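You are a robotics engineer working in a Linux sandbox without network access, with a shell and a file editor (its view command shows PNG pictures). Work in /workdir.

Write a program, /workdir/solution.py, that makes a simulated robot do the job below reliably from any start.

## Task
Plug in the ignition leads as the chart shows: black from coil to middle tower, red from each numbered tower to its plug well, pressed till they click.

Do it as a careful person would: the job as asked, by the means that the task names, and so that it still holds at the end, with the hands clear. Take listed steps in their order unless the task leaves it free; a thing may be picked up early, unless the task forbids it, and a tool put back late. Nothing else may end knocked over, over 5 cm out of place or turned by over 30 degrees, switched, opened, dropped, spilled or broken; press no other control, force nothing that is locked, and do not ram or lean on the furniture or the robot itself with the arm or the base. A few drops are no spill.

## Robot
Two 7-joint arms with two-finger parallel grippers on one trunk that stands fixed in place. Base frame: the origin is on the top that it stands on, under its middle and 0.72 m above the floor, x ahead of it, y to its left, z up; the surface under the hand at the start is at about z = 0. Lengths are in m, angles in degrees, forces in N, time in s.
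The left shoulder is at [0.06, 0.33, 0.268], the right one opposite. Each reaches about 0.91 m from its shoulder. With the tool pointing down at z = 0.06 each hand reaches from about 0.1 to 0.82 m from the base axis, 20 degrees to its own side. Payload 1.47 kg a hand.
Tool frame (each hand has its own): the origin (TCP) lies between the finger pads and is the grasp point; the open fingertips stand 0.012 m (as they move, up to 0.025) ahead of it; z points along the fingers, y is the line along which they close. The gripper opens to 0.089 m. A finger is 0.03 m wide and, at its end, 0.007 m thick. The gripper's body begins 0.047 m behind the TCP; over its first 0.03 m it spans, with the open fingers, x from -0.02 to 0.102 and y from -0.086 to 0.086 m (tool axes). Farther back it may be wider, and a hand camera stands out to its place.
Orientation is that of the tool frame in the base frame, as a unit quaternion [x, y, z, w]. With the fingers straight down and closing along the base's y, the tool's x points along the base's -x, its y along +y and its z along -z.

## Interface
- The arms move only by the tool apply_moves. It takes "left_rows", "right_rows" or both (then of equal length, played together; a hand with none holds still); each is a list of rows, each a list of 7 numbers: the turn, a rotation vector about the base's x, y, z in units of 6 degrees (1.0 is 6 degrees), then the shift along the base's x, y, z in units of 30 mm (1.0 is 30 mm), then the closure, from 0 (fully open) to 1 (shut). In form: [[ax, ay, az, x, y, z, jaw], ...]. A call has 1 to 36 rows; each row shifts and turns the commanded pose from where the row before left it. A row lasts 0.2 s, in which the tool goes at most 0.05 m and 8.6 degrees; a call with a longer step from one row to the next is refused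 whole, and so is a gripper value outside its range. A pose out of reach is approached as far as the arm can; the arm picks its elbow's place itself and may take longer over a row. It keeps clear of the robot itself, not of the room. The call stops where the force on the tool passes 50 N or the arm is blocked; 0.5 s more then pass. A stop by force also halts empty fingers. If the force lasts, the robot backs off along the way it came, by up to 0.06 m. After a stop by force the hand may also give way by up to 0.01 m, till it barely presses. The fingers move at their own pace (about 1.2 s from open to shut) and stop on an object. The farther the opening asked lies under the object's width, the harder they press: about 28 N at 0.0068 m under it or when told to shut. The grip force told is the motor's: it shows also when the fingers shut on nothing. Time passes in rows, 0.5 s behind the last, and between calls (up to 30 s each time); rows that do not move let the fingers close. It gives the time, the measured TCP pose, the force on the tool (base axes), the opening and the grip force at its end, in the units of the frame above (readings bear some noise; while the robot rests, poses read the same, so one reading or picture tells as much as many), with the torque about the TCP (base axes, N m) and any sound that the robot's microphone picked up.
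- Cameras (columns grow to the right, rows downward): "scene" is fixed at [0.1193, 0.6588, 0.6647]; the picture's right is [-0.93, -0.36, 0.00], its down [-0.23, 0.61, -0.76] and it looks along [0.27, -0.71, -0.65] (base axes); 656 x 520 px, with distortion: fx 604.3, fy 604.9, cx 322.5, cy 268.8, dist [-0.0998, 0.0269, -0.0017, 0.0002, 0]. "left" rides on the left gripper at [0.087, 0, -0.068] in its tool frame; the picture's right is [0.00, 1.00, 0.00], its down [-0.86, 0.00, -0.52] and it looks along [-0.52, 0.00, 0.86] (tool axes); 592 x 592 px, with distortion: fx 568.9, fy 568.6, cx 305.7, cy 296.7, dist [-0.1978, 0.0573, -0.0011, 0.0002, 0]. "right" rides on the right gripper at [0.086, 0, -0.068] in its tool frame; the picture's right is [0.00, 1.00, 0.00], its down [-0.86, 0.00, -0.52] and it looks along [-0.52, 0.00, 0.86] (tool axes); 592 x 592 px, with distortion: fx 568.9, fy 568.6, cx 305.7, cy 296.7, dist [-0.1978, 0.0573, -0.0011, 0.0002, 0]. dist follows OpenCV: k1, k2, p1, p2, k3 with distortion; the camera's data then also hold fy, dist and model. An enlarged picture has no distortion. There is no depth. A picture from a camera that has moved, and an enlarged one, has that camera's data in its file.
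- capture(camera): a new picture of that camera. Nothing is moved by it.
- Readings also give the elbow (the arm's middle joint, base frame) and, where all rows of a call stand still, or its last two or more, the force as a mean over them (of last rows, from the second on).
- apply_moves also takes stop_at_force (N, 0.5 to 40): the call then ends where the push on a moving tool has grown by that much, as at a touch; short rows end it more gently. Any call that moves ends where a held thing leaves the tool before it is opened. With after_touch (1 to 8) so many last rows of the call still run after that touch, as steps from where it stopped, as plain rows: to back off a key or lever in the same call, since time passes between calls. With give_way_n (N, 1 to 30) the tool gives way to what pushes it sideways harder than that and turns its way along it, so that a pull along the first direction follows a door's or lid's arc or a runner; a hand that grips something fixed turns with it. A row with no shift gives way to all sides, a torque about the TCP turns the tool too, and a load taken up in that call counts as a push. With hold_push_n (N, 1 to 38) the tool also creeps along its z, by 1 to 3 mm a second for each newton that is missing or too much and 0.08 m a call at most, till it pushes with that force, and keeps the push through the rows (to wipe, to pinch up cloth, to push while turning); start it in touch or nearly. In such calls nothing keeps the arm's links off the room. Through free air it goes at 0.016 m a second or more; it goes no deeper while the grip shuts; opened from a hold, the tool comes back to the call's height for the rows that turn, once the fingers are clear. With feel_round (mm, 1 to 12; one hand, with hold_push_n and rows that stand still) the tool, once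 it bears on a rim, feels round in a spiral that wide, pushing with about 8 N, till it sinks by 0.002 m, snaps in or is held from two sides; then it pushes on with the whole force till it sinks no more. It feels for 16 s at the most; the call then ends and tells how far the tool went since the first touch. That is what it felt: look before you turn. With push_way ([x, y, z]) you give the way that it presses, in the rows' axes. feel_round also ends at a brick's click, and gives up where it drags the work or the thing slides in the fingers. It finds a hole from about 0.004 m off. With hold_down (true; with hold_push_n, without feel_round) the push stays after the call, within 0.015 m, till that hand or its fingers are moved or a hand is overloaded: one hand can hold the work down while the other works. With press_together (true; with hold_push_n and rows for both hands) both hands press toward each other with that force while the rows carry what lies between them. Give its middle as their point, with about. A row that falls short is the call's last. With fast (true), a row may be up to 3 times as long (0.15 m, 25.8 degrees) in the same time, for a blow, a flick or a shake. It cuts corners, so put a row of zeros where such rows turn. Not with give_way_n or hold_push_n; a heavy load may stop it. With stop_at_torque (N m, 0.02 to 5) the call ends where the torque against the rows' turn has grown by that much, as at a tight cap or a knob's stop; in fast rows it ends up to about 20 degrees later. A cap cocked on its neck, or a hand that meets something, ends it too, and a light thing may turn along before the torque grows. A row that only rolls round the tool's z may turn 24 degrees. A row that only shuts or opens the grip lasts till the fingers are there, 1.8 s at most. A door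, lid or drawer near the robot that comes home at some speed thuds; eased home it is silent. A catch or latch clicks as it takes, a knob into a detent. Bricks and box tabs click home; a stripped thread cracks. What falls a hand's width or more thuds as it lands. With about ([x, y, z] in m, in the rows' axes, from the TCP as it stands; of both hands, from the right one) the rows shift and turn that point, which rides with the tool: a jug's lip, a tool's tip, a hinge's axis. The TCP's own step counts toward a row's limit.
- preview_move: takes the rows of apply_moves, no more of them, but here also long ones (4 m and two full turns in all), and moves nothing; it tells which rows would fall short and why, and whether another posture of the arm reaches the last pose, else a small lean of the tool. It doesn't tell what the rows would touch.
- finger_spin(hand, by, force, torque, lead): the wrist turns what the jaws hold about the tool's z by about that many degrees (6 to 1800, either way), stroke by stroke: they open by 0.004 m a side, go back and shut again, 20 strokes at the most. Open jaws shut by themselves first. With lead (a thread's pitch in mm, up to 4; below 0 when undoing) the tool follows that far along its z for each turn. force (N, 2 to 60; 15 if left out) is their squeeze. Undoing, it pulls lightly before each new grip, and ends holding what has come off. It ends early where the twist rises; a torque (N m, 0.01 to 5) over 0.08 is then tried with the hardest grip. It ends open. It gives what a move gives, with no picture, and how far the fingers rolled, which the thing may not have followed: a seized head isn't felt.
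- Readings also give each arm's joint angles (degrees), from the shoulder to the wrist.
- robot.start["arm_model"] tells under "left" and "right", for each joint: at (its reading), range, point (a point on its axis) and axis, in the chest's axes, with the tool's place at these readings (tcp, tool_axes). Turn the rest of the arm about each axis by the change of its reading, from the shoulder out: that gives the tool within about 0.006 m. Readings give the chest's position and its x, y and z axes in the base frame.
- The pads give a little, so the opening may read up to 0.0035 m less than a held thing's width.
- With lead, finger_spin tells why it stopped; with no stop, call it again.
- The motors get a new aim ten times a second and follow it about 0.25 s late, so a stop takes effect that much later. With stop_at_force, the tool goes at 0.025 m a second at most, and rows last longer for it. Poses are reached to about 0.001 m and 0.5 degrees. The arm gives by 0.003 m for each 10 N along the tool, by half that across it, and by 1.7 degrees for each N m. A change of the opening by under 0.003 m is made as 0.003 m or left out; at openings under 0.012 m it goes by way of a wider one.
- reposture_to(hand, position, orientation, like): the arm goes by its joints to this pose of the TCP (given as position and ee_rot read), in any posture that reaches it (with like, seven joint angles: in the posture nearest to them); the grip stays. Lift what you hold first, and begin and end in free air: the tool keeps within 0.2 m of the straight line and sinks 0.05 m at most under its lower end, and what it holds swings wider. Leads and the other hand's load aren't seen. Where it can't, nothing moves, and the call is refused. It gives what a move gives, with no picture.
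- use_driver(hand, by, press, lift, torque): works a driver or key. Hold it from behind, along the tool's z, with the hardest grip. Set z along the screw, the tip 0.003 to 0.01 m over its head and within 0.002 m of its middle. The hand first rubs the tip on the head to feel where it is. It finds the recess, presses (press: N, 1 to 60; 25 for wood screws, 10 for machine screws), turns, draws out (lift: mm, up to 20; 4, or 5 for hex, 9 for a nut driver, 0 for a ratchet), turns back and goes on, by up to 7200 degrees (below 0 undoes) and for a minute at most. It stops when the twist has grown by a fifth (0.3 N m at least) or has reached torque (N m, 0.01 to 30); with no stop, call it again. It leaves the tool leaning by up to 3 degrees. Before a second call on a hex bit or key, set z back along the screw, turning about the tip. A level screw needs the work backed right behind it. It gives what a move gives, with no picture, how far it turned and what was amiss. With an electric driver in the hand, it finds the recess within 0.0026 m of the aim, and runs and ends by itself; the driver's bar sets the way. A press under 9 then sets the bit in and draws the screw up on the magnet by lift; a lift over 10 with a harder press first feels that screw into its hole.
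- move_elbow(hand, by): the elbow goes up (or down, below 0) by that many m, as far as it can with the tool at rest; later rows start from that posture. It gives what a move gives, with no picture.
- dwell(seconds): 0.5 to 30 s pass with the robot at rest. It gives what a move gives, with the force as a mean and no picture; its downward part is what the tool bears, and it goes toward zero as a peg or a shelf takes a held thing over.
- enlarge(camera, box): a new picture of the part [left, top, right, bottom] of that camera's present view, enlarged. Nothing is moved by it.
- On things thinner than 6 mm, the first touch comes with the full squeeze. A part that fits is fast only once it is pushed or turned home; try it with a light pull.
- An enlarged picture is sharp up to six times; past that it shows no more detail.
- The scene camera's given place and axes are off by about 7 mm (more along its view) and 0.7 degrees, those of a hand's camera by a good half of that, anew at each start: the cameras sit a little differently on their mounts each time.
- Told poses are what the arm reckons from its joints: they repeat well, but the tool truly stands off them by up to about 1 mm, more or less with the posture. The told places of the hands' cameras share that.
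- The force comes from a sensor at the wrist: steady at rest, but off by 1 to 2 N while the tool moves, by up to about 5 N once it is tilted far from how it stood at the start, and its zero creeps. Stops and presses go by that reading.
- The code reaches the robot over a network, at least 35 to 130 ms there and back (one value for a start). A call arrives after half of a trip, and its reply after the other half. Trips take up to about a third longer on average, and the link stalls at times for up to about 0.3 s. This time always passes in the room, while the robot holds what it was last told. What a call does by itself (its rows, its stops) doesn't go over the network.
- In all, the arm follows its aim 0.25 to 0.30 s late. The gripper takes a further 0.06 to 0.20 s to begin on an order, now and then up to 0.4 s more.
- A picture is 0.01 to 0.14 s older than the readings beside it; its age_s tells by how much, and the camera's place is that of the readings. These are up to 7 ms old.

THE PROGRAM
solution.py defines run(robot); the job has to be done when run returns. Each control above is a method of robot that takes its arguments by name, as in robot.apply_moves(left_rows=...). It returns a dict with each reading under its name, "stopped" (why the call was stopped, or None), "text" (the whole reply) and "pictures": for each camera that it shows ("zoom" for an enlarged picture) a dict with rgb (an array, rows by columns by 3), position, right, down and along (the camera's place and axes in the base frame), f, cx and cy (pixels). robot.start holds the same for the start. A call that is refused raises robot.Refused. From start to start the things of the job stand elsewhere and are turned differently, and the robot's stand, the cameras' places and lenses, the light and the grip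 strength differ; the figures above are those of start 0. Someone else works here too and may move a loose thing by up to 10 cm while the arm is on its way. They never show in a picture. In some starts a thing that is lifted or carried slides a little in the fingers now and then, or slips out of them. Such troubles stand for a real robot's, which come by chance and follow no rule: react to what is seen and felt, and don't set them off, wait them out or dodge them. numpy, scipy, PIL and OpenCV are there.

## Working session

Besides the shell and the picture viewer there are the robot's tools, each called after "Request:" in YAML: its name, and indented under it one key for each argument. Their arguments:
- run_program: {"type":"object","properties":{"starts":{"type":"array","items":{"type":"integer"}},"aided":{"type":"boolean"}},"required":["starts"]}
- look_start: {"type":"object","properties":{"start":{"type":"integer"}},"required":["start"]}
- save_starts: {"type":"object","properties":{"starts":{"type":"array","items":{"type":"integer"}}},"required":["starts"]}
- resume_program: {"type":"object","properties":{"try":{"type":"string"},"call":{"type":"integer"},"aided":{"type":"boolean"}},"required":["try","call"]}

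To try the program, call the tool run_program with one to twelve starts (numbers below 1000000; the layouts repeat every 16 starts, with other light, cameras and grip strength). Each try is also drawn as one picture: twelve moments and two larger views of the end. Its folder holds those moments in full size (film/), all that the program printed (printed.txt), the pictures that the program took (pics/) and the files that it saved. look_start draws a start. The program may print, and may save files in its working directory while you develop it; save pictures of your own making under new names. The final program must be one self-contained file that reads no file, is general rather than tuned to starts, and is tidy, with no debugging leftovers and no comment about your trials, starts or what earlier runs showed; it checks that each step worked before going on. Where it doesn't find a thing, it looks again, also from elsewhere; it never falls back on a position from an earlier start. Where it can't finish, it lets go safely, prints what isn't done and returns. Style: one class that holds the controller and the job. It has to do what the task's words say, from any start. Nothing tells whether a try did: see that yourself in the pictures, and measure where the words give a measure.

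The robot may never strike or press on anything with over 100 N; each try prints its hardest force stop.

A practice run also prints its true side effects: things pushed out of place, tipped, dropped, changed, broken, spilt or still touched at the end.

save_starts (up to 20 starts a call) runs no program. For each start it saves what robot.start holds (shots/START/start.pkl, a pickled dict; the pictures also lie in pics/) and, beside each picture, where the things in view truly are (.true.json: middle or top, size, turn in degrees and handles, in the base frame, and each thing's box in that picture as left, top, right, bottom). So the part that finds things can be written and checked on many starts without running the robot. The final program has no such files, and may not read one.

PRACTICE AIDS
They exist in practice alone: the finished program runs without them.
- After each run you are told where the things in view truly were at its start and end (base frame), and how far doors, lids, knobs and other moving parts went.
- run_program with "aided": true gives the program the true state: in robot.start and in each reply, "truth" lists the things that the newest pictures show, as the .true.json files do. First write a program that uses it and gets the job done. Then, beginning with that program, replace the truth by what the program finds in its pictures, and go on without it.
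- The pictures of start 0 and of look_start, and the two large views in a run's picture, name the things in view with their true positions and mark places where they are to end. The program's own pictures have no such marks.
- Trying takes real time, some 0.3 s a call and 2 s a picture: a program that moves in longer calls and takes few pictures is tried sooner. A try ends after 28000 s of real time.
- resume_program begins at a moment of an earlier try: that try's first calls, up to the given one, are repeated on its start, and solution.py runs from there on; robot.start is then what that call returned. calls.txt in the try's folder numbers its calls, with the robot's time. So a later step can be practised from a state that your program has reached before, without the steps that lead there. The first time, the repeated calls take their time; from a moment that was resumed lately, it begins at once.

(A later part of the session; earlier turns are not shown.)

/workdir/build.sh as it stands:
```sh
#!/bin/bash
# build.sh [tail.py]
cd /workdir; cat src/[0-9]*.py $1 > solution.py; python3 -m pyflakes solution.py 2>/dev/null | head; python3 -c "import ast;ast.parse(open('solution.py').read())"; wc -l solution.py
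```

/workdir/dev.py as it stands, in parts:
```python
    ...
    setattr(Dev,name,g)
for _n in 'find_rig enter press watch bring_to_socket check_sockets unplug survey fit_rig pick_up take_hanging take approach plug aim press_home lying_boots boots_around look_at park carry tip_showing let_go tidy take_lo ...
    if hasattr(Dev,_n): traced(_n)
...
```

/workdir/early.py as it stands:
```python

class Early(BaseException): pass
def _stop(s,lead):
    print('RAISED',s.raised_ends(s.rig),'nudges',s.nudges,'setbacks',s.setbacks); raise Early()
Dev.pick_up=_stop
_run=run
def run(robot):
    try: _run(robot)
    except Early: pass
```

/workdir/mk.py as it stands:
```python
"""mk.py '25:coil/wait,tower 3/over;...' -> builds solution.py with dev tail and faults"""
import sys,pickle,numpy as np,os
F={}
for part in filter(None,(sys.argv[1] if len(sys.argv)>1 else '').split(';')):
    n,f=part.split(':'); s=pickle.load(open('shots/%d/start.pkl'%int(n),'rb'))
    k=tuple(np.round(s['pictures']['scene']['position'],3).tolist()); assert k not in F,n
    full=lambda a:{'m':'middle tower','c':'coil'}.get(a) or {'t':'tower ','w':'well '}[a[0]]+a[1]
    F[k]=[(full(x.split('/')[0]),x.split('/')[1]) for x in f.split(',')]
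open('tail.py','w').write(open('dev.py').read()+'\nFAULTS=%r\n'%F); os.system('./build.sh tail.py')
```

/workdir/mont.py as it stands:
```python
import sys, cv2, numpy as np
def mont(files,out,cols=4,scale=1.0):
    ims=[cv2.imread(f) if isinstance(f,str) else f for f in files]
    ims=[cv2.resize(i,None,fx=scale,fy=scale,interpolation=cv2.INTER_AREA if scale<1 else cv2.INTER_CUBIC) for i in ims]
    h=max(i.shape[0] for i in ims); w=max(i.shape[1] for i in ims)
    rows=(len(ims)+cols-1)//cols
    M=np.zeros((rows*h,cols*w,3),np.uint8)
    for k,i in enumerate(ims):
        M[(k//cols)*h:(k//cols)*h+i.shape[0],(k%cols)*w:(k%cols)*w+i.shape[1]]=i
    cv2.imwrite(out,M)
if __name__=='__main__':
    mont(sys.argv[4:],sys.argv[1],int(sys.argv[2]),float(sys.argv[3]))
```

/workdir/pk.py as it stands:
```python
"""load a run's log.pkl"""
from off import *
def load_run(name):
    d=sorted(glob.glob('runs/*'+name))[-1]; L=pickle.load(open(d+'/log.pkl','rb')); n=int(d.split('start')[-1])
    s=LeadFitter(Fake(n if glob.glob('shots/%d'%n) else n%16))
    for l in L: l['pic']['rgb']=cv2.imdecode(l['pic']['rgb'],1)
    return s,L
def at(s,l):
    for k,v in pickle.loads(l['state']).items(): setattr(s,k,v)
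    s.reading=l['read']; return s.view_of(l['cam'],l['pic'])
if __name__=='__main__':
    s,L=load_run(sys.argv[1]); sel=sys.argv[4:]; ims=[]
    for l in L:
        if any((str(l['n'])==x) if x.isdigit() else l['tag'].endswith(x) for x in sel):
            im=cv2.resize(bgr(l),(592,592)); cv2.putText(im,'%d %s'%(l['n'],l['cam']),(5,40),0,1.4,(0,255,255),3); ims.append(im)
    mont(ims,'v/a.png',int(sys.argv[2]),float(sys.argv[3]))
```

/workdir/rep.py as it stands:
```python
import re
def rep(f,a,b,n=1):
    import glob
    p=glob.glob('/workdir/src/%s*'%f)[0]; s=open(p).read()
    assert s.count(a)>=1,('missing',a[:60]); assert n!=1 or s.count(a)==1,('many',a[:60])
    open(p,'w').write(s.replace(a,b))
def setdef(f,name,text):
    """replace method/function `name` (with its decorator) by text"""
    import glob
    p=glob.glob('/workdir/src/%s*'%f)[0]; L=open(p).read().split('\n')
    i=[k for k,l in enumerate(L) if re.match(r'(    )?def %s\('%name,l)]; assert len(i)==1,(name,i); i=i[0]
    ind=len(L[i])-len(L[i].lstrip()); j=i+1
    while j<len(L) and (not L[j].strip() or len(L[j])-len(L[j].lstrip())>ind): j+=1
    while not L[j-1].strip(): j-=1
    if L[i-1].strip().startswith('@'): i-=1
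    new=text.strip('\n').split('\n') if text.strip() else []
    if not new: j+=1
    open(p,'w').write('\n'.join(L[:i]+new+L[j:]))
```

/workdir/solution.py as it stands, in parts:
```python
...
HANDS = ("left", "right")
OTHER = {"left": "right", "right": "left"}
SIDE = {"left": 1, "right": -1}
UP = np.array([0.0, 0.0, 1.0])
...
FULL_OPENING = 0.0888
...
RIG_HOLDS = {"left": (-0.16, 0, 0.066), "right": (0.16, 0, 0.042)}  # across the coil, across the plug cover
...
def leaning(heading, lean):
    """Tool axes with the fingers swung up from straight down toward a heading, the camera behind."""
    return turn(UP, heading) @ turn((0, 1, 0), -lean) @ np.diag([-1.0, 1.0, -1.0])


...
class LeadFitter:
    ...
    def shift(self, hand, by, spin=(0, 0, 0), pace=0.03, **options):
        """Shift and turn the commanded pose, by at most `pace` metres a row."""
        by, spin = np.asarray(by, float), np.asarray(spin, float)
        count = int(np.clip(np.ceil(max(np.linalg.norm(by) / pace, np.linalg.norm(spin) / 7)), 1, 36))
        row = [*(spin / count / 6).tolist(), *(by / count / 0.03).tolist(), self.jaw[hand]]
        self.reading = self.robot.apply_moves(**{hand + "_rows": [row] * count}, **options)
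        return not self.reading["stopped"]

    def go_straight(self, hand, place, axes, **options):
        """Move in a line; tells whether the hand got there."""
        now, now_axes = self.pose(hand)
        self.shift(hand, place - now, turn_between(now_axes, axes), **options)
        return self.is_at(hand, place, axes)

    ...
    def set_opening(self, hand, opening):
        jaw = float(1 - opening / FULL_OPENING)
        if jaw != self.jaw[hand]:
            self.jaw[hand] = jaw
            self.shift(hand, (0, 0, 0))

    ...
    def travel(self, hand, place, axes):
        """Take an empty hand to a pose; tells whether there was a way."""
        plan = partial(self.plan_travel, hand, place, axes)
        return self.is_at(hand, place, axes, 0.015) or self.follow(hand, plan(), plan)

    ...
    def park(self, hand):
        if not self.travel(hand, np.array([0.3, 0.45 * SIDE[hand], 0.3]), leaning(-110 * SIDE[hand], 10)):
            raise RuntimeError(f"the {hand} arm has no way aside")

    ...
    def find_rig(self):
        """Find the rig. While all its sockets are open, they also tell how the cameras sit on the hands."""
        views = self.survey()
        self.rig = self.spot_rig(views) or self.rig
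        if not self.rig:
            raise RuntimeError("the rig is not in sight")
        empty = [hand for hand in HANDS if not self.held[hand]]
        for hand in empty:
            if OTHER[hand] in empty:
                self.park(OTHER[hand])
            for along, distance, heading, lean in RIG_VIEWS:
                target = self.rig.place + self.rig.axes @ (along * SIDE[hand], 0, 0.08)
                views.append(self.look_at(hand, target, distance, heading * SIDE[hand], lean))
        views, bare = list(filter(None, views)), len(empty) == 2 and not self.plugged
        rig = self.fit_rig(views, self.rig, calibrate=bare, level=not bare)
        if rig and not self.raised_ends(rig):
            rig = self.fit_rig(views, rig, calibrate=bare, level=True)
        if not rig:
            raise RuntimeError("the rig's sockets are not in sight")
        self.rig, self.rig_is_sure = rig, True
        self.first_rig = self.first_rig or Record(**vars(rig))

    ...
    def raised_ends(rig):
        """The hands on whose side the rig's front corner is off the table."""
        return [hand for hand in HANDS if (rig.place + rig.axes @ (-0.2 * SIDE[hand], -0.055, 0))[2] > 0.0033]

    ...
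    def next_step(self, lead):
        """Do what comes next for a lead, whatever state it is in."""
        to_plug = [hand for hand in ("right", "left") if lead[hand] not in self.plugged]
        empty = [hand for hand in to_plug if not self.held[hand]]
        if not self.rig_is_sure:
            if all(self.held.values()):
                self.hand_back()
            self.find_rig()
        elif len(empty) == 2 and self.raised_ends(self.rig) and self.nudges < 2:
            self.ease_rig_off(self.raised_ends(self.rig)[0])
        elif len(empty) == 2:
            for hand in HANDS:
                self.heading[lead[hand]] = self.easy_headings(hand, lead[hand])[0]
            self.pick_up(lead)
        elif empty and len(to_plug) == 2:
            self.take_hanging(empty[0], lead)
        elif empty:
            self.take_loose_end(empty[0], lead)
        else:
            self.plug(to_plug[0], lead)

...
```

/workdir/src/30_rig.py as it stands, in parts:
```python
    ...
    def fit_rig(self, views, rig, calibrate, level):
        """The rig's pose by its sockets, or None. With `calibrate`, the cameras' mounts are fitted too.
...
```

```bash
cd /workdir && cat off.py; cat t_tilt.py; nproc; ls runs/*/log.pkl | wc -l
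```

```text
"""offline harness"""
import pickle,glob,time,sys
for f in sorted(glob.glob('src/[0-9]*.py')): pass
exec(compile(''.join(open(f).read() for f in sorted(glob.glob('src/[0-9]*.py'))),'all','exec'))
from mont import mont
np.set_printoptions(suppress=True,linewidth=200,precision=2)
class Fake:
    def __init__(s,n): s.start=pickle.load(open('shots/%d/start.pkl'%n,'rb'))
def load(f,n=0):
    L=pickle.load(open(f,'rb')); s=LeadFitter(Fake(n))
    for l in L:
        s.reading=l['read']; l['view']=s.view_of(l['cam'],l['pic']) if l['cam']!='scene' else None
    return s,L
def bgr(l): return l['pic']['rgb'][...,::-1].copy()
def table_colour(s,L):
    for h in HANDS:
        V=[l['view'] for l in L if l['cam']==h and l['tag'] in('boot','pre','survey')]
        s.table_colour[h]=np.median(np.vstack([v.colour[v.free>0] - v.colour[v.free>0][:,1:2] for v in V]),0)
def true_boots(T):
    out=[];C=[(np.array(c),t['name']+str(np.round(t['centre'],2))) for t in T if 'corners' in t and 'lead' in t['name'] for c in t['corners']]
    for t in T:
        if 'boot' in t['name'] and C:
            c=np.array(t['centre']); e,n=min(C,key=lambda e:np.linalg.norm(e[0]-c))
            if np.linalg.norm(e-c)>.04: continue
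            d=unit(c-e); k='long' if 'long' in t['name'] else 'black' if 'coil' in n else 'short'
            out.append(Record(kind=k,place=c+d*(.003 if k=='long' else .0115),axis=d,lead=n))
    return out
from pk import *
np.set_printoptions(precision=1)
for name in sys.argv[1:]:
    s,L=load_run(name); F=[l for l in L if l['tag'].startswith('find_rig') and l['n']<25]; V=[at(s,l) for l in F]; r0=s.rig; o=[]
    for level in (False,True):
        r=s.fit_rig(V,r0,True,level)
        o+=[(r.place+np.array([[-.2,-.055,0],[-.2,.055,0],[.2,-.055,0],[.2,.055,0]])@r.axes.T)[:,2]*1000,'%.2f'%np.sqrt((s.last_misses[0]**2).mean()),len(s.last_misses[1])]
    print(name,*o)
2
141
```

```bash
cd /workdir && cat src/20_camera.py src/60_plug.py
```

```text
    # ------------------------------------------------------------------ pictures

    def view_of(self, hand, picture):
        """A picture with its camera's data, and the part of it that the fingers leave free."""
        axes = np.array([picture["right"], picture["down"], picture["along"]]).T
        view = Record(hand=hand, colour=np.log(picture["rgb"].astype(np.float32) + 6),
                      place=np.array(picture["position"]), axes=Rotation.from_matrix(axes).as_matrix(),
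                      focal=np.array([picture["f"], picture.get("fy", picture["f"])]),
                      centre=np.array([picture["cx"], picture["cy"]]),
                      lens=picture.get("dist", np.zeros(5)), layers=None, tip_weight=0.35)
        view.free = np.ones(view.colour.shape[:2], np.float32)
        for side in (1, -1):
            self.mask_finger(view, hand, side)
        return view

    def mask_finger(self, view, hand, side):
        place, axes = self.pose(hand)
        corners = (FINGER_CORNERS + [0, self.reading[hand + "_width"] / 2, 0]) * [1, side, 1]
        outline = cv2.convexHull(self.project(view, place + corners @ axes.T).astype(np.int32))
        cv2.fillConvexPoly(view.free, outline, 0)

    def look(self, hand, box=None):
        if box is None:
            return self.view_of(hand, self.robot.capture(camera=hand)["pictures"][hand])
        return self.view_of(hand, self.robot.enlarge(camera=hand, box=box)["pictures"]["zoom"])

    def camera(self, view, mounts=None):
        """Where the camera truly was: as told, but for the way it sits on its mount."""
        mount = (mounts or self.mount)[view.hand]
        return view.place + view.axes @ mount[:3], view.axes @ Rotation.from_rotvec(mount[3:]).as_matrix()

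    def project(self, view, points, mounts=None):
        place, axes = self.camera(view, mounts)
        local = (points - place) @ axes
        depth = np.maximum(local[..., 2], 1e-3)
        x, y = local[..., 0] / depth, local[..., 1] / depth
        k1, k2, p1, p2 = view.lens[:4]
        square = np.minimum(x * x + y * y, 1)
        scale = 1 + k1 * square + k2 * square ** 2 + np.clip(2 * (p1 * y + p2 * x), -0.1, 0.1)
        return np.stack([x * scale + p2 * square, y * scale + p1 * square], -1) * view.focal + view.centre

    def sample(self, view, layer, points):
        return read_pixels(layer, self.project(view, points))

    def layers(self, view):
        """How red, brass, dark and blue each pixel is, judged against the table in that camera's first view."""
        if view.hand not in self.table_colour:
            colours = view.colour[view.free > 0]
            self.table_colour[view.hand] = np.median(colours - colours[:, 1:2], axis=0)
        if view.layers is None:
            colour = cv2.GaussianBlur(view.colour, (0, 0), 0.7)
            red, green, blue = np.moveaxis(colour - self.table_colour[view.hand], -1, 0)
            redness, warmth = red - green, green - blue
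            shade = colour[..., 1] - cv2.blur(cv2.dilate(colour[..., 1], np.ones((41, 41))), (81, 81))
            plain = ramp(redness, 0.45, 0.2)
            view.layers = {
                "red": ramp(redness, 0.25, 0.6),
                "brass": ramp(warmth, 0.1, 0.3) * ramp(redness - warmth, 0.2, 0),
                "dark": ramp(shade + 2 * np.minimum(warmth, 0), -0.35, -0.75) * ramp(warmth, 0.25, 0.05) * plain,
                "blue": ramp(redness + warmth, -0.35, -0.65)}
        return view.layers

    def table_map(self, views, name, height):
        """A layer of the views, drawn on the table's grid as if it all lay at one height."""
        maps = [self.sample(view, self.layers(view)[name] * view.free, TABLE_GRID + height * UP) for view in views]
        return np.max([np.zeros(TABLE_GRID.shape[:2], np.float32), *maps], 0)

    @staticmethod
    def looking_at(target, distance, heading, lean):
        axes = leaning(heading, lean)
        return target - axes @ (CAMERA_PLACE + distance * CAMERA_LOOK), axes

    def look_at(self, hand, target, distance, heading, lean):
        """An empty hand's view of a point from about that side, or None if there is no way there."""
        for swing, scale, dip in ((0, 1, 0), (-20, 1, -10), (20, 1.2, -10), (0, 0.8, 10), (-40, 1.1, -20)):
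            if self.travel(hand, *self.looking_at(target, scale * distance, heading + swing * SIDE[hand], lean + dip)):
                return self.look(hand)
        return None

    # ------------------------------------------------------------------ plugging

    def easy_headings(self, hand, name):
        """The headings that a socket allows, those first that are easy on the arm."""
        costs = {heading: 0.3 * rank + self.discomfort(hand, self.holding_pose(hand, self.socket(name), heading))
                 for rank, heading in enumerate(SOCKETS[name].headings)}
        return sorted(costs, key=costs.get)

    def choose_way(self, hand, lead, *first):
        """Settle on the way to the socket that is easiest from the arm's posture, by the poses `first`;
        after each dead end, on the next best."""
        name, ways = lead[hand], []
        waits = WAITING if hand == "left" and lead["right"] not in self.plugged else [self.waiting]
        for rank, heading in enumerate(self.easy_headings(hand, name)):
            for waiting_rank, waiting in enumerate(waits):
                self.heading[name], self.waiting = heading, waiting
                poses = [self.pose(hand), *first, *self.way_to_socket(hand, lead)]
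                route = self.plan(hand, self.stops_along(poses, (), *LOOSELY))
                ways.append((not route, (route.cost if route else 0) + 2 * (rank + waiting_rank), heading, waiting))
        self.heading[name], self.waiting = sorted(ways)[self.dead_ends % len(ways)][2:]

    def over_socket(self, hand, name, back=0.0, higher=0.0):
        """The pose that holds a boot upright with its tip just above its socket, or `back` and `higher`."""
        offset = (HOVER + higher) * UP - back * turn(UP, self.heading[name])[:, 0]
        place, axes = self.holding_pose(hand, self.socket(name) + self.rig.axes @ offset, self.heading[name])
        return place - KINDS[SOCKETS[name].kind].tip_length * axes @ (self.held[hand] or GRIP).axis, axes

    def before_socket(self, hand, name):
        """Boots come in low from the front, under the leads that are in; more steeply if the arm would
        have to fold too far."""
        low, steep = self.over_socket(hand, name, 0.04), self.over_socket(hand, name, 0.02, 0.02)
        return steep if self.discomfort(hand, steep) + 1.5 < self.discomfort(hand, low) else low

    def way_to_socket(self, hand, lead):
        """A hand's poses from the hand-over to its socket. The left hand first waits where its camera
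        sees the right hand's socket."""
        way = [self.before_socket(hand, lead[hand]), self.over_socket(hand, lead[hand])]
        if hand == "left" and lead["right"] not in self.plugged:
            span, (bearing, heading) = 0.48 * KINDS[SOCKETS[lead[hand]].kind].lead_length, self.waiting
            offset = self.rig.axes @ turn(UP, bearing) @ turn((0, 1, 0), WAITING_DIP) @ (-span, 0, 0.075)
            way.insert(0, self.holding_pose(hand, self.socket(lead["right"]) + offset, heading, WAITING_DIP))
        return way

    def close_look(self, hand, target):
        """An enlarged view of what is around a point, or None if the camera does not face it."""
        place, axes = self.pose(hand)
        local = (target - place) @ axes - CAMERA_PLACE
        depth, lens = local @ CAMERA_LOOK, self.robot.start["pictures"][hand]
        pixel = (np.array([local[1], local @ np.cross(CAMERA_LOOK, (0, 1, 0))]) * lens["f"] / max(depth, 1e-3)
                 + [lens["cx"], lens["cy"]])
        size = min(lens["rgb"].shape[:2])
        if pixel.min() < 0 or pixel.max() > size:
            return None
        half = min(0.05 * lens["f"] / depth, size / 2 - 1)
        pixel = np.clip(pixel, half, size - 1 - half)
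        return self.look(hand, np.r_[pixel - half, pixel + half].astype(int).tolist())

    def see_held(self, hand, own, side):
        """The held boot, by the hand's own view and, for its depth in the fingers, a view from the side."""
        boot = self.held_boot(hand)
        deep = own.place - boot.place
        boot = self.fit_boot([own], boot, deep, (0.004, 0.0015, 0), (4, 0))
        if side:
            place, axes = self.pose(hand)
            self.mask_finger(side, hand, np.sign((side.place - place) @ axes[:, 1]))
            side.tip_weight = 0.8
            seen = self.fit_boot([side], boot, deep, (0.001, 0, 0.005), (0, 3))
            if seen.score > 0.45:
                return self.fit_boot([own, side], seen, deep, (0.001, 0.0005, 0.001), (1, 1))
        return boot

    def aim(self, hand, name):
        """Set the boot's tip over its socket's mouth, as both cameras see them."""
        mouth = self.socket(name)
        views = [self.close_look(side, mouth + 0.025 * UP) for side in (hand, OTHER[hand])]
        self.note_grip(hand, self.see_held(hand, *views))
        sideways, offsets = [0.1 * np.eye(3)], [0, 0, 0]
        for view in filter(None, views):
            found = self.find_mouth(view, mouth, 0.007)
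            if found is not None:
                sideways.append(unit(np.cross(UP, found - view.place)))
                offsets.append(sideways[-1] @ (found - mouth))
        if len(sideways) == 1:
            self.rig_is_sure = False
            raise RuntimeError(f"the {name} is not where it was")
        self.rig.place = self.rig.place + np.linalg.lstsq(np.vstack(sideways), offsets, rcond=None)[0]
        self.go_straight(hand, *self.over_socket(hand, name), pace=0.004)

    def tip_showing(self, hand, name):
        """How much of a boot's tip a hand's camera sees above a socket's mouth; infinite if the tip is
        seen to have slid down beside the socket."""
        shape, mouth = KINDS[SOCKETS[name].kind], self.socket(name)
        view = self.close_look(hand, mouth)
        toward = unit((view.place - mouth) * [1, 1, 0])

        def length(colour, low, high, half_width):
            heights, across = np.arange(low, high, 0.0002), np.arange(-half_width, half_width + 0.0005, 0.001)
            points = (mouth + shape.tip_radius * toward + heights[:, None, None] * UP
                      + across[:, None] * np.cross(UP, toward))
            return 0.0002 * ((self.sample(view, self.layers(view)[colour], points) > 0.5).sum(1) > 2).sum()

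        if length("brass", -0.012, -0.001, 0.008) > 0.005:
            return np.inf
        return length(shape.tip, -0.001, shape.tip_length, 0.002)

    def tip_offset(self, hand, name):
        boot = self.held_boot(hand)
        return boot.place + KINDS[boot.kind].tip_length * boot.axis - self.socket(name)

    def tip_is_in(self, hand, name):
        tip = self.tip_offset(hand, name)
        return tip[2] < -0.002 and np.linalg.norm(tip[:2]) < 0.008

    def enter(self, hand, name):
        """Lower the boot's tip into the mouth, feeling for it if need be."""
        self.shift(hand, -(HOVER + 0.005) * UP, pace=0.002, stop_at_force=8)
        if self.tip_offset(hand, name)[2] > -0.002:
            self.reading = self.robot.apply_moves(**{hand + "_rows": [[0] * 6 + [1]] * 2}, hold_push_n=10,
                                                  feel_round=min(3.5 + self.misses, 6), push_way=[0, 0, -1])

    def press(self, hand, name, rest, limit):
        """Press with up to `limit` newtons, giving way sideways, and ease off; tells whether it clicked."""
        upright, clicked, force = self.pose(hand)[1], False, 0.0

        def push(by):
            nonlocal clicked, force
            sideways = np.clip(0.00025 * (self.force(hand) - rest), -0.002, 0.002) * [1, 1, 0]
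            self.shift(hand, sideways - by * UP, turn_between(self.pose(hand)[1], upright), pace=0.001)
            clicked |= any(sound in str(self.reading.get("heard")) for sound in ("snap", "click"))
            force = (self.force(hand) - rest)[2]

        for _ in range(30):
            to_go = self.tip_offset(hand, name)[2] + KINDS[SOCKETS[name].kind].tip_length
            if clicked or force > limit or to_go < -0.004:
                break
            push(min(np.clip(to_go - 0.008, 0.003, 0.005), 0.0004 * (limit + 2 - force)))
        if clicked and force < limit:
            push(0.002)
        for _ in range(8):
            if force < 5:
                break
            push(-min(0.00035 * force, 0.005))
        return clicked

    def press_home(self, hand, name, rest):
        """Press a boot that stands in its socket till it clicks, taking a fresh, square grip on it
        whenever it stalls; tells whether it is home."""
        if self.press(hand, name, rest, 32):
            return True
        for higher in (0.0, 0.003):
            showing = self.tip_showing(hand, name)
            if showing == np.inf:
                return False
            self.set_opening(hand, EASED_OPENING)
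            boot = Record(kind=SOCKETS[name].kind, place=self.socket(name) + showing * UP, axis=-UP)
            place, axes = self.grasp_pose(boot, -self.rig.axes @ turn(UP, self.heading[name])[:, 0], (0, 0, 0))
            self.go_straight(hand, place + higher * UP, axes, pace=0.002, stop_at_force=8)
            self.set_opening(hand, 0)
            self.note_grip(hand, boot)
            self.check_grips([hand])
            if self.press(hand, name, rest, 44):
                return True
        return self.tip_showing(hand, name) < 0.001

    def watch(self, hand, name):
        """Set an empty hand's camera where it sees a socket from the side."""
        for heading in SOCKETS[name].watch:
            for distance, lean in ((0.28, 38), (0.38, 38), (0.46, 38), (0.3, 28), (0.42, 28)):
                pose = self.looking_at(self.socket(name), distance, heading_of(self.rig.axes[:, 0]) + heading, lean)
                if self.travel(hand, *pose):
                    return

    def bring_to_socket(self, hand, lead):
        name, other = lead[hand], OTHER[hand]
        self.choose_way(hand, lead)
        if self.held[other]:
            self.choose_way(other, lead)
            self.carry_both({side: self.way_to_socket(side, lead) for side in HANDS})
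        else:
            self.park(other)
            self.carry(hand, self.before_socket(hand, name), [self.over_socket(hand, name)])
        if not self.go_straight(hand, *self.over_socket(hand, name), pace=0.005, stop_at_force=10):
            raise RuntimeError(f"the {hand} hand did not get to the {name}")

    def plug(self, hand, lead):
        name, rest = lead[hand], self.force(hand)
        if not self.tip_is_in(hand, name):
            if not self.is_at(hand, *self.over_socket(hand, name), 0.02):
                self.bring_to_socket(hand, lead)
            if not self.held[OTHER[hand]]:
                self.watch(OTHER[hand], name)
            self.check_grips()
            self.aim(hand, name)
            rest = self.force(hand)
            self.enter(hand, name)
        if not (self.tip_is_in(hand, name) and self.press_home(hand, name, rest)):
            self.shift(hand, (HOVER - self.tip_offset(hand, name)[2]) * UP, pace=0.002)
            self.misses += 1
            self.rig_is_sure = self.misses % 3 > 0
            raise RuntimeError(f"the boot did not go into the {name}")
        self.plugged.add(name)
        self.misses = 0
        self.let_go(hand)
```

```bash
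cd /workdir && cat pk.py | head -30; cat > t_tilt2.py <<'E'
from pk import *
np.set_printoptions(precision=1)
out=[]
for d in sorted(glob.glob('runs/02[1-9]*/log.pkl')+glob.glob('runs/03*/log.pkl')):
    name=d.split('/')[1]
    try:
        s,L=load_run(name); F=[]
        for l in L:
            if not l['tag'].startswith('find_rig'): break
            F.append(l)
        F=F[:8]
        if len(F)<6: continue
        V=[at(s,l) for l in F]; r=s.fit_rig(V,s.rig,True,False)
        z=(r.place+np.array([[-.2,-.055,0],[.2,-.055,0],[-.2,.055,0],[.2,.055,0]])@r.axes.T)[:,2]*1000
        out.append((name,z))
    except Exception as e: print(name,repr(e))
pickle.dump(out,open('tilt.pkl','wb'))
for nine in (0,1):
    Z=np.array([z for n,z in out if (int(n.split('start')[1])%16==9)==nine]); print(len(Z),'mean',Z.mean(0),'sd',Z.std(0),'min',Z.min(0),'max',Z.max(0))
    for lab,q in (('front-left minus back-right',Z[:,0]-Z[:,3]),('front-right minus back-left',Z[:,1]-Z[:,2]),('mean',Z.mean(1))): print('  ',lab,q.mean().round(2),q.std().round(2),q.min().round(2),q.max().round(2))
E
time python3 t_tilt2.py
```

```text
"""load a run's log.pkl"""
from off import *
def load_run(name):
    d=sorted(glob.glob('runs/*'+name))[-1]; L=pickle.load(open(d+'/log.pkl','rb')); n=int(d.split('start')[-1])
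    s=LeadFitter(Fake(n if glob.glob('shots/%d'%n) else n%16))
    for l in L: l['pic']['rgb']=cv2.imdecode(l['pic']['rgb'],1)
    return s,L
def at(s,l):
    for k,v in pickle.loads(l['state']).items(): setattr(s,k,v)
    s.reading=l['read']; return s.view_of(l['cam'],l['pic'])
if __name__=='__main__':
    s,L=load_run(sys.argv[1]); sel=sys.argv[4:]; ims=[]
    for l in L:
        if any((str(l['n'])==x) if x.isdigit() else l['tag'].endswith(x) for x in sel):
            im=cv2.resize(bgr(l),(592,592)); cv2.putText(im,'%d %s'%(l['n'],l['cam']),(5,40),0,1.4,(0,255,255),3); ims.append(im)
    mont(ims,'v/a.png',int(sys.argv[2]),float(sys.argv[3]))
55 mean [-0.6  0.3 -0.6  0.3] sd [0.7 0.6 0.7 0.7] min [-2.2 -1.7 -2.1 -1.8] max [1.2 1.9 1.7 1.9]
   front-left minus back-right -0.91 0.94 -3.26 0.76
   front-right minus back-left 0.85 0.91 -1.94 3.05
   mean -0.17 0.51 -1.75 1.1
19 mean [ 4.6 -0.   4.5 -0.1] sd [0.7 0.7 0.5 0.8] min [ 3.7 -1.7  3.8 -2.1] max [5.9 1.3 5.7 1. ]
   front-left minus back-right 4.66 1.34 3.06 8.0
   front-right minus back-left -4.54 1.08 -7.05 -3.08
   mean 2.23 0.3 1.73 2.81
real	4m22.268s
user	4m19.748s
sys	0m1.439s
```

```bash
cd /workdir && python3 - <<'E'
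from rep import *
setdef('70','raised_ends','''
    @staticmethod
    def corner_height(rig, hand):
        """How far the rig's front corner on a hand's side is off the table."""
        return (rig.place + rig.axes @ (-0.2 * SIDE[hand], -0.055, 0))[2]

    def stands_flat(self, rig):
        return all(self.corner_height(rig, hand) < 0.0027 for hand in HANDS)
''')
setdef('70','ease_rig_off','''
    def ease_rig_off(self):
        """Grip the end of the rig that stands on a lead, take some of its weight, and slide it off
        toward the chart."""
        self.nudges += 1
        hand = max(HANDS, key=partial(self.corner_height, self.first_rig))
        place = self.rig.place + self.rig.axes @ RIG_HOLDS[hand]
        axes = self.rig.axes @ leaning(90 - 90 * SIDE[hand], 10)
        self.park(OTHER[hand])
        self.set_opening(hand, FULL_OPENING)
        if not self.travel(hand, place + 0.06 * UP, axes):
            raise RuntimeError(f"the {hand} hand has no way to the rig's raised end")
        self.rig_is_sure = False
        if self.go_straight(hand, place, axes, pace=0.005, stop_at_force=6):
            self.set_opening(hand, 0)
            for step in ((0, 0, 0.005), (0, 0.02, 0.003), (0, -0.003, -0.008)):
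                self.shift(hand, self.rig.axes @ step, pace=0.001, stop_at_force=30)
            self.set_opening(hand, FULL_OPENING)
        self.shift(hand, 0.07 * UP, pace=0.012)
''')
rep('70','if rig and not self.raised_ends(rig):','if rig and self.stands_flat(rig):')
rep('70','''        elif len(empty) == 2 and self.raised_ends(self.rig) and self.nudges < 2:
            self.ease_rig_off(self.raised_ends(self.rig)[0])''','''        elif len(empty) == 2 and not self.stands_flat(self.rig) and self.nudges < 2:
            self.ease_rig_off()''')
E
sed -i 's/s.raised_ends(s.rig)/not s.stands_flat(s.rig)/' early.py; grep -n raised_ends src/* dev.py fake*.py; python3 mk.py && cat early.py >> solution.py
```

```text
1530 solution.py
```

Request:
run_program:
  starts: [441,409,425,9,25,41,105,57]
  aided: true

```text
start 441: the program ran to its end; ended at 91 s after 50 calls; force stops 0; side effects: none; picture: runs/033_start441/film.png
truly, at the start (base frame, m): coil lead middle [0.181, -0.042, 0.005]; short lead boot middle [0.159, 0.096, 0.009], turned 19.0 degrees; short lead boot middle [0.204, -0.18, 0.009], turned -173.0 degrees; spark plug lead middle [0.378, -0.129, 0.005]; short lead boot middle [0.328, 0.049, 0.008], turned 18.0 degrees; long lead boot middle [0.418, -0.318, 0.008], turned -169.0 degrees; spark plug lead middle [0.269, 0.046, 0.005]; short lead boot middle [0.258, 0.23, 0.009], turned 5.0 degrees; long lead boot middle [0.28, -0.147, 0.009], turned -174.0 degrees; spark plug lead middle [0.344, 0.106, 0.011]; short lead boot middle [0.39, 0.283, 0.009], turned -13.0 degrees; long lead boot middle [0.253, -0.06, 0.01], turned 164.0 degrees; ignition chart middle [0.607, 0.031, 0.133], turned -81.0 degrees; ignition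 rig middle [0.45, -0.04, 0.049], turned -81.0 degrees; fuse box lid middle [0.399, -0.559, 0.03], turned -81.0 degrees; main fuse middle [0.278, -0.532, 0.006], turned -81.0 degrees
truly, at the end (base frame, m): coil lead middle [0.181, -0.042, 0.005]; short lead boot middle [0.159, 0.096, 0.009], turned 19.0 degrees; short lead boot middle [0.204, -0.18, 0.009], turned -173.0 degrees; spark plug lead middle [0.378, -0.129, 0.005]; short lead boot middle [0.327, 0.049, 0.009], turned 18.0 degrees; long lead boot middle [0.418, -0.318, 0.009], turned -169.0 degrees; spark plug lead middle [0.269, 0.046, 0.005]; short lead boot middle [0.258, 0.23, 0.009], turned 3.0 degrees; long lead boot middle [0.28, -0.147, 0.009], turned -177.0 degrees; spark plug lead middle [0.343, 0.106, 0.012]; short lead boot middle [0.386, 0.284, 0.009], turned -10.0 degrees; long lead boot middle [0.253, -0.06, 0.009], turned 149.0 degrees; ignition rig middle [0.457, -0.037, 0.046], turned -83.0 degrees; ignition chart middle [0.607, 0.031, 0.133], turned -81.0 degrees; fuse box lid middle [0.399, -0.559, 0.03], turned -81.0 degrees
RAISED False nudges 1 setbacks 0
plugged 0 real 115 s

start 409: the program ran to its end; ended at 85 s after 50 calls; force stops 0; side effects: none; picture: runs/033_start409/film.png
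truly, at the start (base frame, m): coil lead middle [0.181, -0.042, 0.005]; short lead boot middle [0.159, 0.096, 0.009], turned 19.0 degrees; short lead boot middle [0.204, -0.18, 0.009], turned -173.0 degrees; spark plug lead middle [0.378, -0.129, 0.005]; short lead boot middle [0.328, 0.049, 0.008], turned 18.0 degrees; long lead boot middle [0.418, -0.318, 0.008], turned -169.0 degrees; spark plug lead middle [0.269, 0.046, 0.005]; short lead boot middle [0.258, 0.23, 0.009], turned 5.0 degrees; long lead boot middle [0.28, -0.147, 0.009], turned -174.0 degrees; spark plug lead middle [0.344, 0.106, 0.011]; short lead boot middle [0.39, 0.283, 0.009], turned -13.0 degrees; long lead boot middle [0.253, -0.06, 0.01], turned 164.0 degrees; ignition rig middle [0.45, -0.04, 0.049], turned -81.0 degrees; ignition chart middle [0.607, 0.031, 0.133], turned -81.0 degrees; fuse box lid middle [0.399, -0.559, 0.03], turned -81.0 degrees; main fuse middle [0.278, -0.532, 0.006], turned -81.0 degrees
truly, at the end (base frame, m): coil lead middle [0.181, -0.042, 0.005]; short lead boot middle [0.159, 0.096, 0.009], turned 19.0 degrees; short lead boot middle [0.204, -0.18, 0.009], turned -173.0 degrees; spark plug lead middle [0.378, -0.129, 0.005]; short lead boot middle [0.327, 0.049, 0.009], turned 18.0 degrees; long lead boot middle [0.418, -0.318, 0.009], turned -169.0 degrees; spark plug lead middle [0.269, 0.046, 0.005]; short lead boot middle [0.258, 0.23, 0.009], turned 3.0 degrees; long lead boot middle [0.28, -0.147, 0.009], turned -177.0 degrees; spark plug lead middle [0.343, 0.106, 0.012]; short lead boot middle [0.387, 0.284, 0.009], turned -10.0 degrees; long lead boot middle [0.253, -0.06, 0.009], turned 150.0 degrees; ignition rig middle [0.455, -0.037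, 0.046], turned -83.0 degrees; ignition chart middle [0.607, 0.031, 0.133], turned -81.0 degrees; fuse box lid middle [0.399, -0.559, 0.03], turned -81.0 degrees; main fuse middle [0.278, -0.532, 0.006], turned -81.0 degrees
RAISED False nudges 1 setbacks 0
plugged 0 real 109 s

start 425: the program ran to its end; ended at 87 s after 50 calls; force stops 0; side effects: none; picture: runs/033_start425/film.png
truly, at the start (base frame, m): coil lead middle [0.181, -0.042, 0.005]; short lead boot middle [0.159, 0.096, 0.009], turned 19.0 degrees; short lead boot middle [0.204, -0.18, 0.009], turned -173.0 degrees; spark plug lead middle [0.378, -0.129, 0.005]; short lead boot middle [0.328, 0.049, 0.008], turned 18.0 degrees; long lead boot middle [0.418, -0.318, 0.008], turned -169.0 degrees; spark plug lead middle [0.269, 0.045, 0.005]; short lead boot middle [0.258, 0.23, 0.009], turned 5.0 degrees; long lead boot middle [0.28, -0.147, 0.009], turned -174.0 degrees; spark plug lead middle [0.344, 0.106, 0.011]; short lead boot middle [0.39, 0.282, 0.009], turned -13.0 degrees; long lead boot middle [0.253, -0.06, 0.01], turned 164.0 degrees; ignition rig middle [0.45, -0.04, 0.049], turned -81.0 degrees; ignition chart middle [0.607, 0.031, 0.133], turned -81.0 degrees
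truly, at the end (base frame, m): coil lead middle [0.181, -0.042, 0.005]; short lead boot middle [0.159, 0.096, 0.009], turned 19.0 degrees; short lead boot middle [0.204, -0.18, 0.009], turned -173.0 degrees; spark plug lead middle [0.378, -0.129, 0.005]; short lead boot middle [0.327, 0.049, 0.009], turned 18.0 degrees; long lead boot middle [0.418, -0.318, 0.009], turned -169.0 degrees; spark plug lead middle [0.269, 0.045, 0.005]; short lead boot middle [0.258, 0.23, 0.009], turned 3.0 degrees; long lead boot middle [0.28, -0.147, 0.009], turned -177.0 degrees; spark plug lead middle [0.343, 0.106, 0.012]; short lead boot middle [0.386, 0.284, 0.009], turned -9.0 degrees; long lead boot middle [0.253, -0.061, 0.009], turned 150.0 degrees; ignition rig middle [0.455, -0.037, 0.046], turned -83.0 degrees; ignition chart middle [0.607, 0.031, 0.133], turned -81.0 degrees; fuse box lid middle [0.399, -0.559, 0.03], turned -81.0 degrees; main fuse middle [0.278, -0.532, 0.006], turned -81.0 degrees
RAISED False nudges 1 setbacks 0
plugged 0 real 112 s

start 9: the program ran to its end; ended at 90 s after 50 calls; force stops 0; side effects: none; picture: runs/033_start9/film.png
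truly, at the start (base frame, m): coil lead middle [0.181, -0.042, 0.005]; short lead boot middle [0.159, 0.096, 0.009], turned 19.0 degrees; short lead boot middle [0.204, -0.18, 0.009], turned -173.0 degrees; spark plug lead middle [0.378, -0.129, 0.005]; short lead boot middle [0.328, 0.049, 0.008], turned 18.0 degrees; long lead boot middle [0.418, -0.318, 0.008], turned -169.0 degrees; spark plug lead middle [0.269, 0.046, 0.005]; short lead boot middle [0.258, 0.23, 0.009], turned 5.0 degrees; long lead boot middle [0.28, -0.147, 0.009], turned -174.0 degrees; spark plug lead middle [0.344, 0.106, 0.011]; short lead boot middle [0.39, 0.283, 0.009], turned -13.0 degrees; long lead boot middle [0.253, -0.06, 0.01], turned 164.0 degrees; ignition rig middle [0.45, -0.04, 0.049], turned -81.0 degrees; ignition chart middle [0.607, 0.031, 0.133], turned -81.0 degrees; fuse box lid middle [0.399, -0.559, 0.03], turned -81.0 degrees
truly, at the end (base frame, m): coil lead middle [0.181, -0.042, 0.005]; short lead boot middle [0.159, 0.096, 0.009], turned 19.0 degrees; short lead boot middle [0.204, -0.18, 0.009], turned -173.0 degrees; spark plug lead middle [0.378, -0.129, 0.005]; short lead boot middle [0.327, 0.049, 0.009], turned 18.0 degrees; long lead boot middle [0.418, -0.318, 0.009], turned -169.0 degrees; spark plug lead middle [0.269, 0.046, 0.005]; short lead boot middle [0.258, 0.23, 0.009], turned 3.0 degrees; long lead boot middle [0.28, -0.147, 0.009], turned -177.0 degrees; spark plug lead middle [0.343, 0.106, 0.012]; short lead boot middle [0.387, 0.284, 0.009], turned -10.0 degrees; long lead boot middle [0.252, -0.06, 0.009], turned 149.0 degrees; ignition rig middle [0.457, -0.037, 0.046], turned -83.0 degrees; ignition chart middle [0.607,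 0.031, 0.133], turned -81.0 degrees; fuse box lid middle [0.399, -0.559, 0.03], turned -81.0 degrees
RAISED False nudges 1 setbacks 0
plugged 0 real 116 s

start 25: the program ran to its end; ended at 90 s after 50 calls; force stops 0; side effects: none; picture: runs/033_start25/film.png
truly, at the start (base frame, m): coil lead middle [0.181, -0.042, 0.005]; short lead boot middle [0.159, 0.096, 0.009], turned 19.0 degrees; short lead boot middle [0.204, -0.18, 0.009], turned -173.0 degrees; spark plug lead middle [0.378, -0.129, 0.005]; short lead boot middle [0.328, 0.049, 0.008], turned 18.0 degrees; long lead boot middle [0.418, -0.318, 0.008], turned -169.0 degrees; spark plug lead middle [0.269, 0.046, 0.005]; short lead boot middle [0.258, 0.23, 0.009], turned 5.0 degrees; long lead boot middle [0.28, -0.147, 0.009], turned -174.0 degrees; spark plug lead middle [0.344, 0.106, 0.011]; short lead boot middle [0.39, 0.283, 0.009], turned -13.0 degrees; long lead boot middle [0.253, -0.06, 0.01], turned 164.0 degrees; ignition chart middle [0.607, 0.031, 0.133], turned -81.0 degrees; ignition rig middle [0.45, -0.04, 0.049], turned -81.0 degrees; fuse box lid middle [0.399, -0.559, 0.03], turned -81.0 degrees; main fuse middle [0.278, -0.532, 0.006], turned -81.0 degrees
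truly, at the end (base frame, m): coil lead middle [0.181, -0.042, 0.005]; short lead boot middle [0.159, 0.096, 0.009], turned 19.0 degrees; short lead boot middle [0.204, -0.18, 0.009], turned -173.0 degrees; spark plug lead middle [0.378, -0.129, 0.005]; short lead boot middle [0.327, 0.049, 0.009], turned 18.0 degrees; long lead boot middle [0.418, -0.318, 0.009], turned -169.0 degrees; spark plug lead middle [0.269, 0.046, 0.005]; short lead boot middle [0.258, 0.23, 0.009], turned 3.0 degrees; long lead boot middle [0.28, -0.147, 0.009], turned -177.0 degrees; spark plug lead middle [0.343, 0.106, 0.012]; short lead boot middle [0.386, 0.284, 0.009], turned -10.0 degrees; long lead boot middle [0.253, -0.06, 0.009], turned 150.0 degrees; ignition rig middle [0.456, -0.037, 0.046], turned -83.0 degrees; ignition chart middle [0.607, 0.031, 0.133], turned -81.0 degrees; fuse box lid middle [0.399, -0.559, 0.03], turned -81.0 degrees
RAISED False nudges 1 setbacks 0
plugged 0 real 110 s

start 41: the program ran to its end; ended at 85 s after 50 calls; force stops 0; side effects: none; picture: runs/033_start41/film.png
truly, at the start (base frame, m): coil lead middle [0.181, -0.042, 0.005]; short lead boot middle [0.159, 0.096, 0.009], turned 19.0 degrees; short lead boot middle [0.204, -0.18, 0.009], turned -173.0 degrees; spark plug lead middle [0.378, -0.129, 0.005]; short lead boot middle [0.328, 0.049, 0.008], turned 18.0 degrees; long lead boot middle [0.418, -0.318, 0.008], turned -169.0 degrees; spark plug lead middle [0.269, 0.045, 0.005]; short lead boot middle [0.258, 0.23, 0.009], turned 5.0 degrees; long lead boot middle [0.28, -0.147, 0.009], turned -174.0 degrees; spark plug lead middle [0.344, 0.106, 0.011]; short lead boot middle [0.39, 0.282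, 0.009], turned -13.0 degrees; long lead boot middle [0.253, -0.06, 0.01], turned 164.0 degrees; ignition chart middle [0.607, 0.031, 0.133], turned -81.0 degrees; ignition rig middle [0.45, -0.04, 0.049], turned -81.0 degrees
truly, at the end (base frame, m): coil lead middle [0.181, -0.042, 0.005]; short lead boot middle [0.159, 0.096, 0.009], turned 19.0 degrees; short lead boot middle [0.204, -0.18, 0.009], turned -173.0 degrees; spark plug lead middle [0.378, -0.129, 0.005]; short lead boot middle [0.327, 0.049, 0.009], turned 18.0 degrees; long lead boot middle [0.418, -0.318, 0.009], turned -169.0 degrees; spark plug lead middle [0.269, 0.045, 0.005]; short lead boot middle [0.258, 0.23, 0.009], turned 3.0 degrees; long lead boot middle [0.28, -0.147, 0.009], turned -177.0 degrees; spark plug lead middle [0.343, 0.106, 0.012]; short lead boot middle [0.387, 0.284, 0.009], turned -10.0 degrees; long lead boot middle [0.253, -0.06, 0.009], turned 150.0 degrees; ignition rig middle [0.456, -0.037, 0.046], turned -83.0 degrees; ignition chart middle [0.607, 0.031, 0.133], turned -81.0 degrees; fuse box lid middle [0.399, -0.559, 0.03], turned -81.0 degrees
RAISED False nudges 1 setbacks 0
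plugged 0 real 113 s

start 105: the program ran to its end; ended at 85 s after 50 calls; force stops 0; side effects: none; picture: runs/033_start105/film.png
truly, at the start (base frame, m): coil lead middle [0.181, -0.042, 0.005]; short lead boot middle [0.159, 0.096, 0.009], turned 19.0 degrees; short lead boot middle [0.204, -0.18, 0.009], turned -173.0 degrees; spark plug lead middle [0.378, -0.129, 0.005]; short lead boot middle [0.328, 0.049, 0.008], turned 18.0 degrees; long lead boot middle [0.418, -0.318, 0.008], turned -169.0 degrees; spark plug lead middle [0.269, 0.046, 0.005]; short lead boot middle [0.258, 0.23, 0.009], turned 5.0 degrees; long lead boot middle [0.28, -0.147, 0.009], turned -174.0 degrees; spark plug lead middle [0.344, 0.106, 0.011]; short lead boot middle [0.39, 0.283, 0.009], turned -13.0 degrees; long lead boot middle [0.253, -0.06, 0.01], turned 164.0 degrees; ignition chart middle [0.607, 0.031, 0.133], turned -81.0 degrees; ignition rig middle [0.45, -0.04, 0.049], turned -81.0 degrees; fuse box lid middle [0.399, -0.559, 0.03], turned -81.0 degrees
truly, at the end (base frame, m): coil lead middle [0.181, -0.042, 0.005]; short lead boot middle [0.159, 0.096, 0.009], turned 19.0 degrees; short lead boot middle [0.204, -0.18, 0.009], turned -173.0 degrees; spark plug lead middle [0.378, -0.129, 0.005]; short lead boot middle [0.327, 0.049, 0.009], turned 18.0 degrees; long lead boot middle [0.418, -0.318, 0.009], turned -169.0 degrees; spark plug lead middle [0.269, 0.046, 0.005]; short lead boot middle [0.258, 0.23, 0.009], turned 3.0 degrees; long lead boot middle [0.28, -0.147, 0.009], turned -177.0 degrees; spark plug lead middle [0.343, 0.106, 0.012]; short lead boot middle [0.386, 0.284, 0.009], turned -10.0 degrees; long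 lead boot middle [0.252, -0.06, 0.009], turned 149.0 degrees; ignition rig middle [0.456, -0.037, 0.046], turned -83.0 degrees; ignition chart middle [0.607, 0.031, 0.133], turned -81.0 degrees; fuse box lid middle [0.399, -0.559, 0.03], turned -81.0 degrees; main fuse middle [0.278, -0.532, 0.006], turned -81.0 degrees
RAISED False nudges 1 setbacks 0
plugged 0 real 115 s

start 57: the program ran to its end; ended at 83 s after 51 calls; force stops 0; side effects: none; picture: runs/033_start57/film.png
truly, at the start (base frame, m): coil lead middle [0.181, -0.042, 0.005]; short lead boot middle [0.159, 0.096, 0.009], turned 19.0 degrees; short lead boot middle [0.204, -0.18, 0.009], turned -173.0 degrees; spark plug lead middle [0.378, -0.129, 0.005]; short lead boot middle [0.328, 0.049, 0.008], turned 18.0 degrees; long lead boot middle [0.418, -0.318, 0.008], turned -169.0 degrees; spark plug lead middle [0.269, 0.046, 0.005]; short lead boot middle [0.258, 0.23, 0.009], turned 5.0 degrees; long lead boot middle [0.28, -0.147, 0.009], turned -174.0 degrees; spark plug lead middle [0.344, 0.106, 0.011]; short lead boot middle [0.39, 0.283, 0.009], turned -13.0 degrees; long lead boot middle [0.253, -0.06, 0.01], turned 164.0 degrees; ignition chart middle [0.607, 0.031, 0.133], turned -81.0 degrees; ignition rig middle [0.45, -0.04, 0.049], turned -81.0 degrees; fuse box lid middle [0.399, -0.559, 0.03], turned -81.0 degrees
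truly, at the end (base frame, m): coil lead middle [0.181, -0.042, 0.005]; short lead boot middle [0.159, 0.096, 0.009], turned 19.0 degrees; short lead boot middle [0.204, -0.18, 0.009], turned -173.0 degrees; spark plug lead middle [0.378, -0.129, 0.005]; short lead boot middle [0.327, 0.049, 0.009], turned 18.0 degrees; long lead boot middle [0.418, -0.318, 0.009], turned -169.0 degrees; spark plug lead middle [0.269, 0.046, 0.005]; short lead boot middle [0.258, 0.23, 0.009], turned 3.0 degrees; long lead boot middle [0.28, -0.147, 0.009], turned -177.0 degrees; spark plug lead middle [0.343, 0.106, 0.012]; short lead boot middle [0.386, 0.284, 0.009], turned -10.0 degrees; long lead boot middle [0.253, -0.061, 0.009], turned 150.0 degrees; ignition rig middle [0.456, -0.037, 0.046], turned -83.0 degrees; ignition chart middle [0.607, 0.031, 0.133], turned -81.0 degrees; fuse box lid middle [0.399, -0.559, 0.03], turned -81.0 degrees; main fuse middle [0.278, -0.532, 0.006], turned -81.0 degrees
RAISED False nudges 1 setbacks 0
plugged 0 real 113 s
```

```bash
cd /workdir && grep -hE "apply.*ease_rig_off" runs/033_start{441,9,57}/log.txt | tr -s ' ' | cut -c1-75 | grep " 54\."; ./build.sh && awk 'length>120' solution.py | wc -l; grep -nE "DEV|pickle|open\(|truth" solution.py; md5sum solution.py; rm -rf src_034; cp -r src src_034
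```

```text
 25 50 . apply left [425.8 117.8 69.7] F [ 0.4 -0.1 -0.4] w 54.0/88.7 [ 18 
 26 52 . apply left [425.7 117.8 70.1] F [ 4.4 -2.4 -11.7] w 54.0/88.7 [ 18
 27 57 . apply left [437.5 120.9 66.8] F [-10.1 0.5 -15.8] w 54.0/88.7 [ 17
 28 60 . apply left [437.6 121. 67.1] F [-10. 3.3 -0.5] w 54.0/88.7 [ 17 7 
 26 47 . apply left [426.1 118. 70.5] F [-0.3 -0.6 -0.1] w 54.1/88.8 [ 25 5
 27 48 . apply left [426.1 118. 70.8] F [ 4.1 -2. -8.5] w 54.1/88.8 [ 25 4 
 28 53 . apply left [436. 120.8 67. ] F [ 4. 0.1 -4.9] w 54.1/88.8 [ 24 7 3
 29 55 . apply left [435.9 120.7 67. ] F [1.5 4.9 8. ] w 54.1/88.8 [ 25 6 3
1422 solution.py
0
fc6f6652a44fa8761fe7637b84fa991d  solution.py
```

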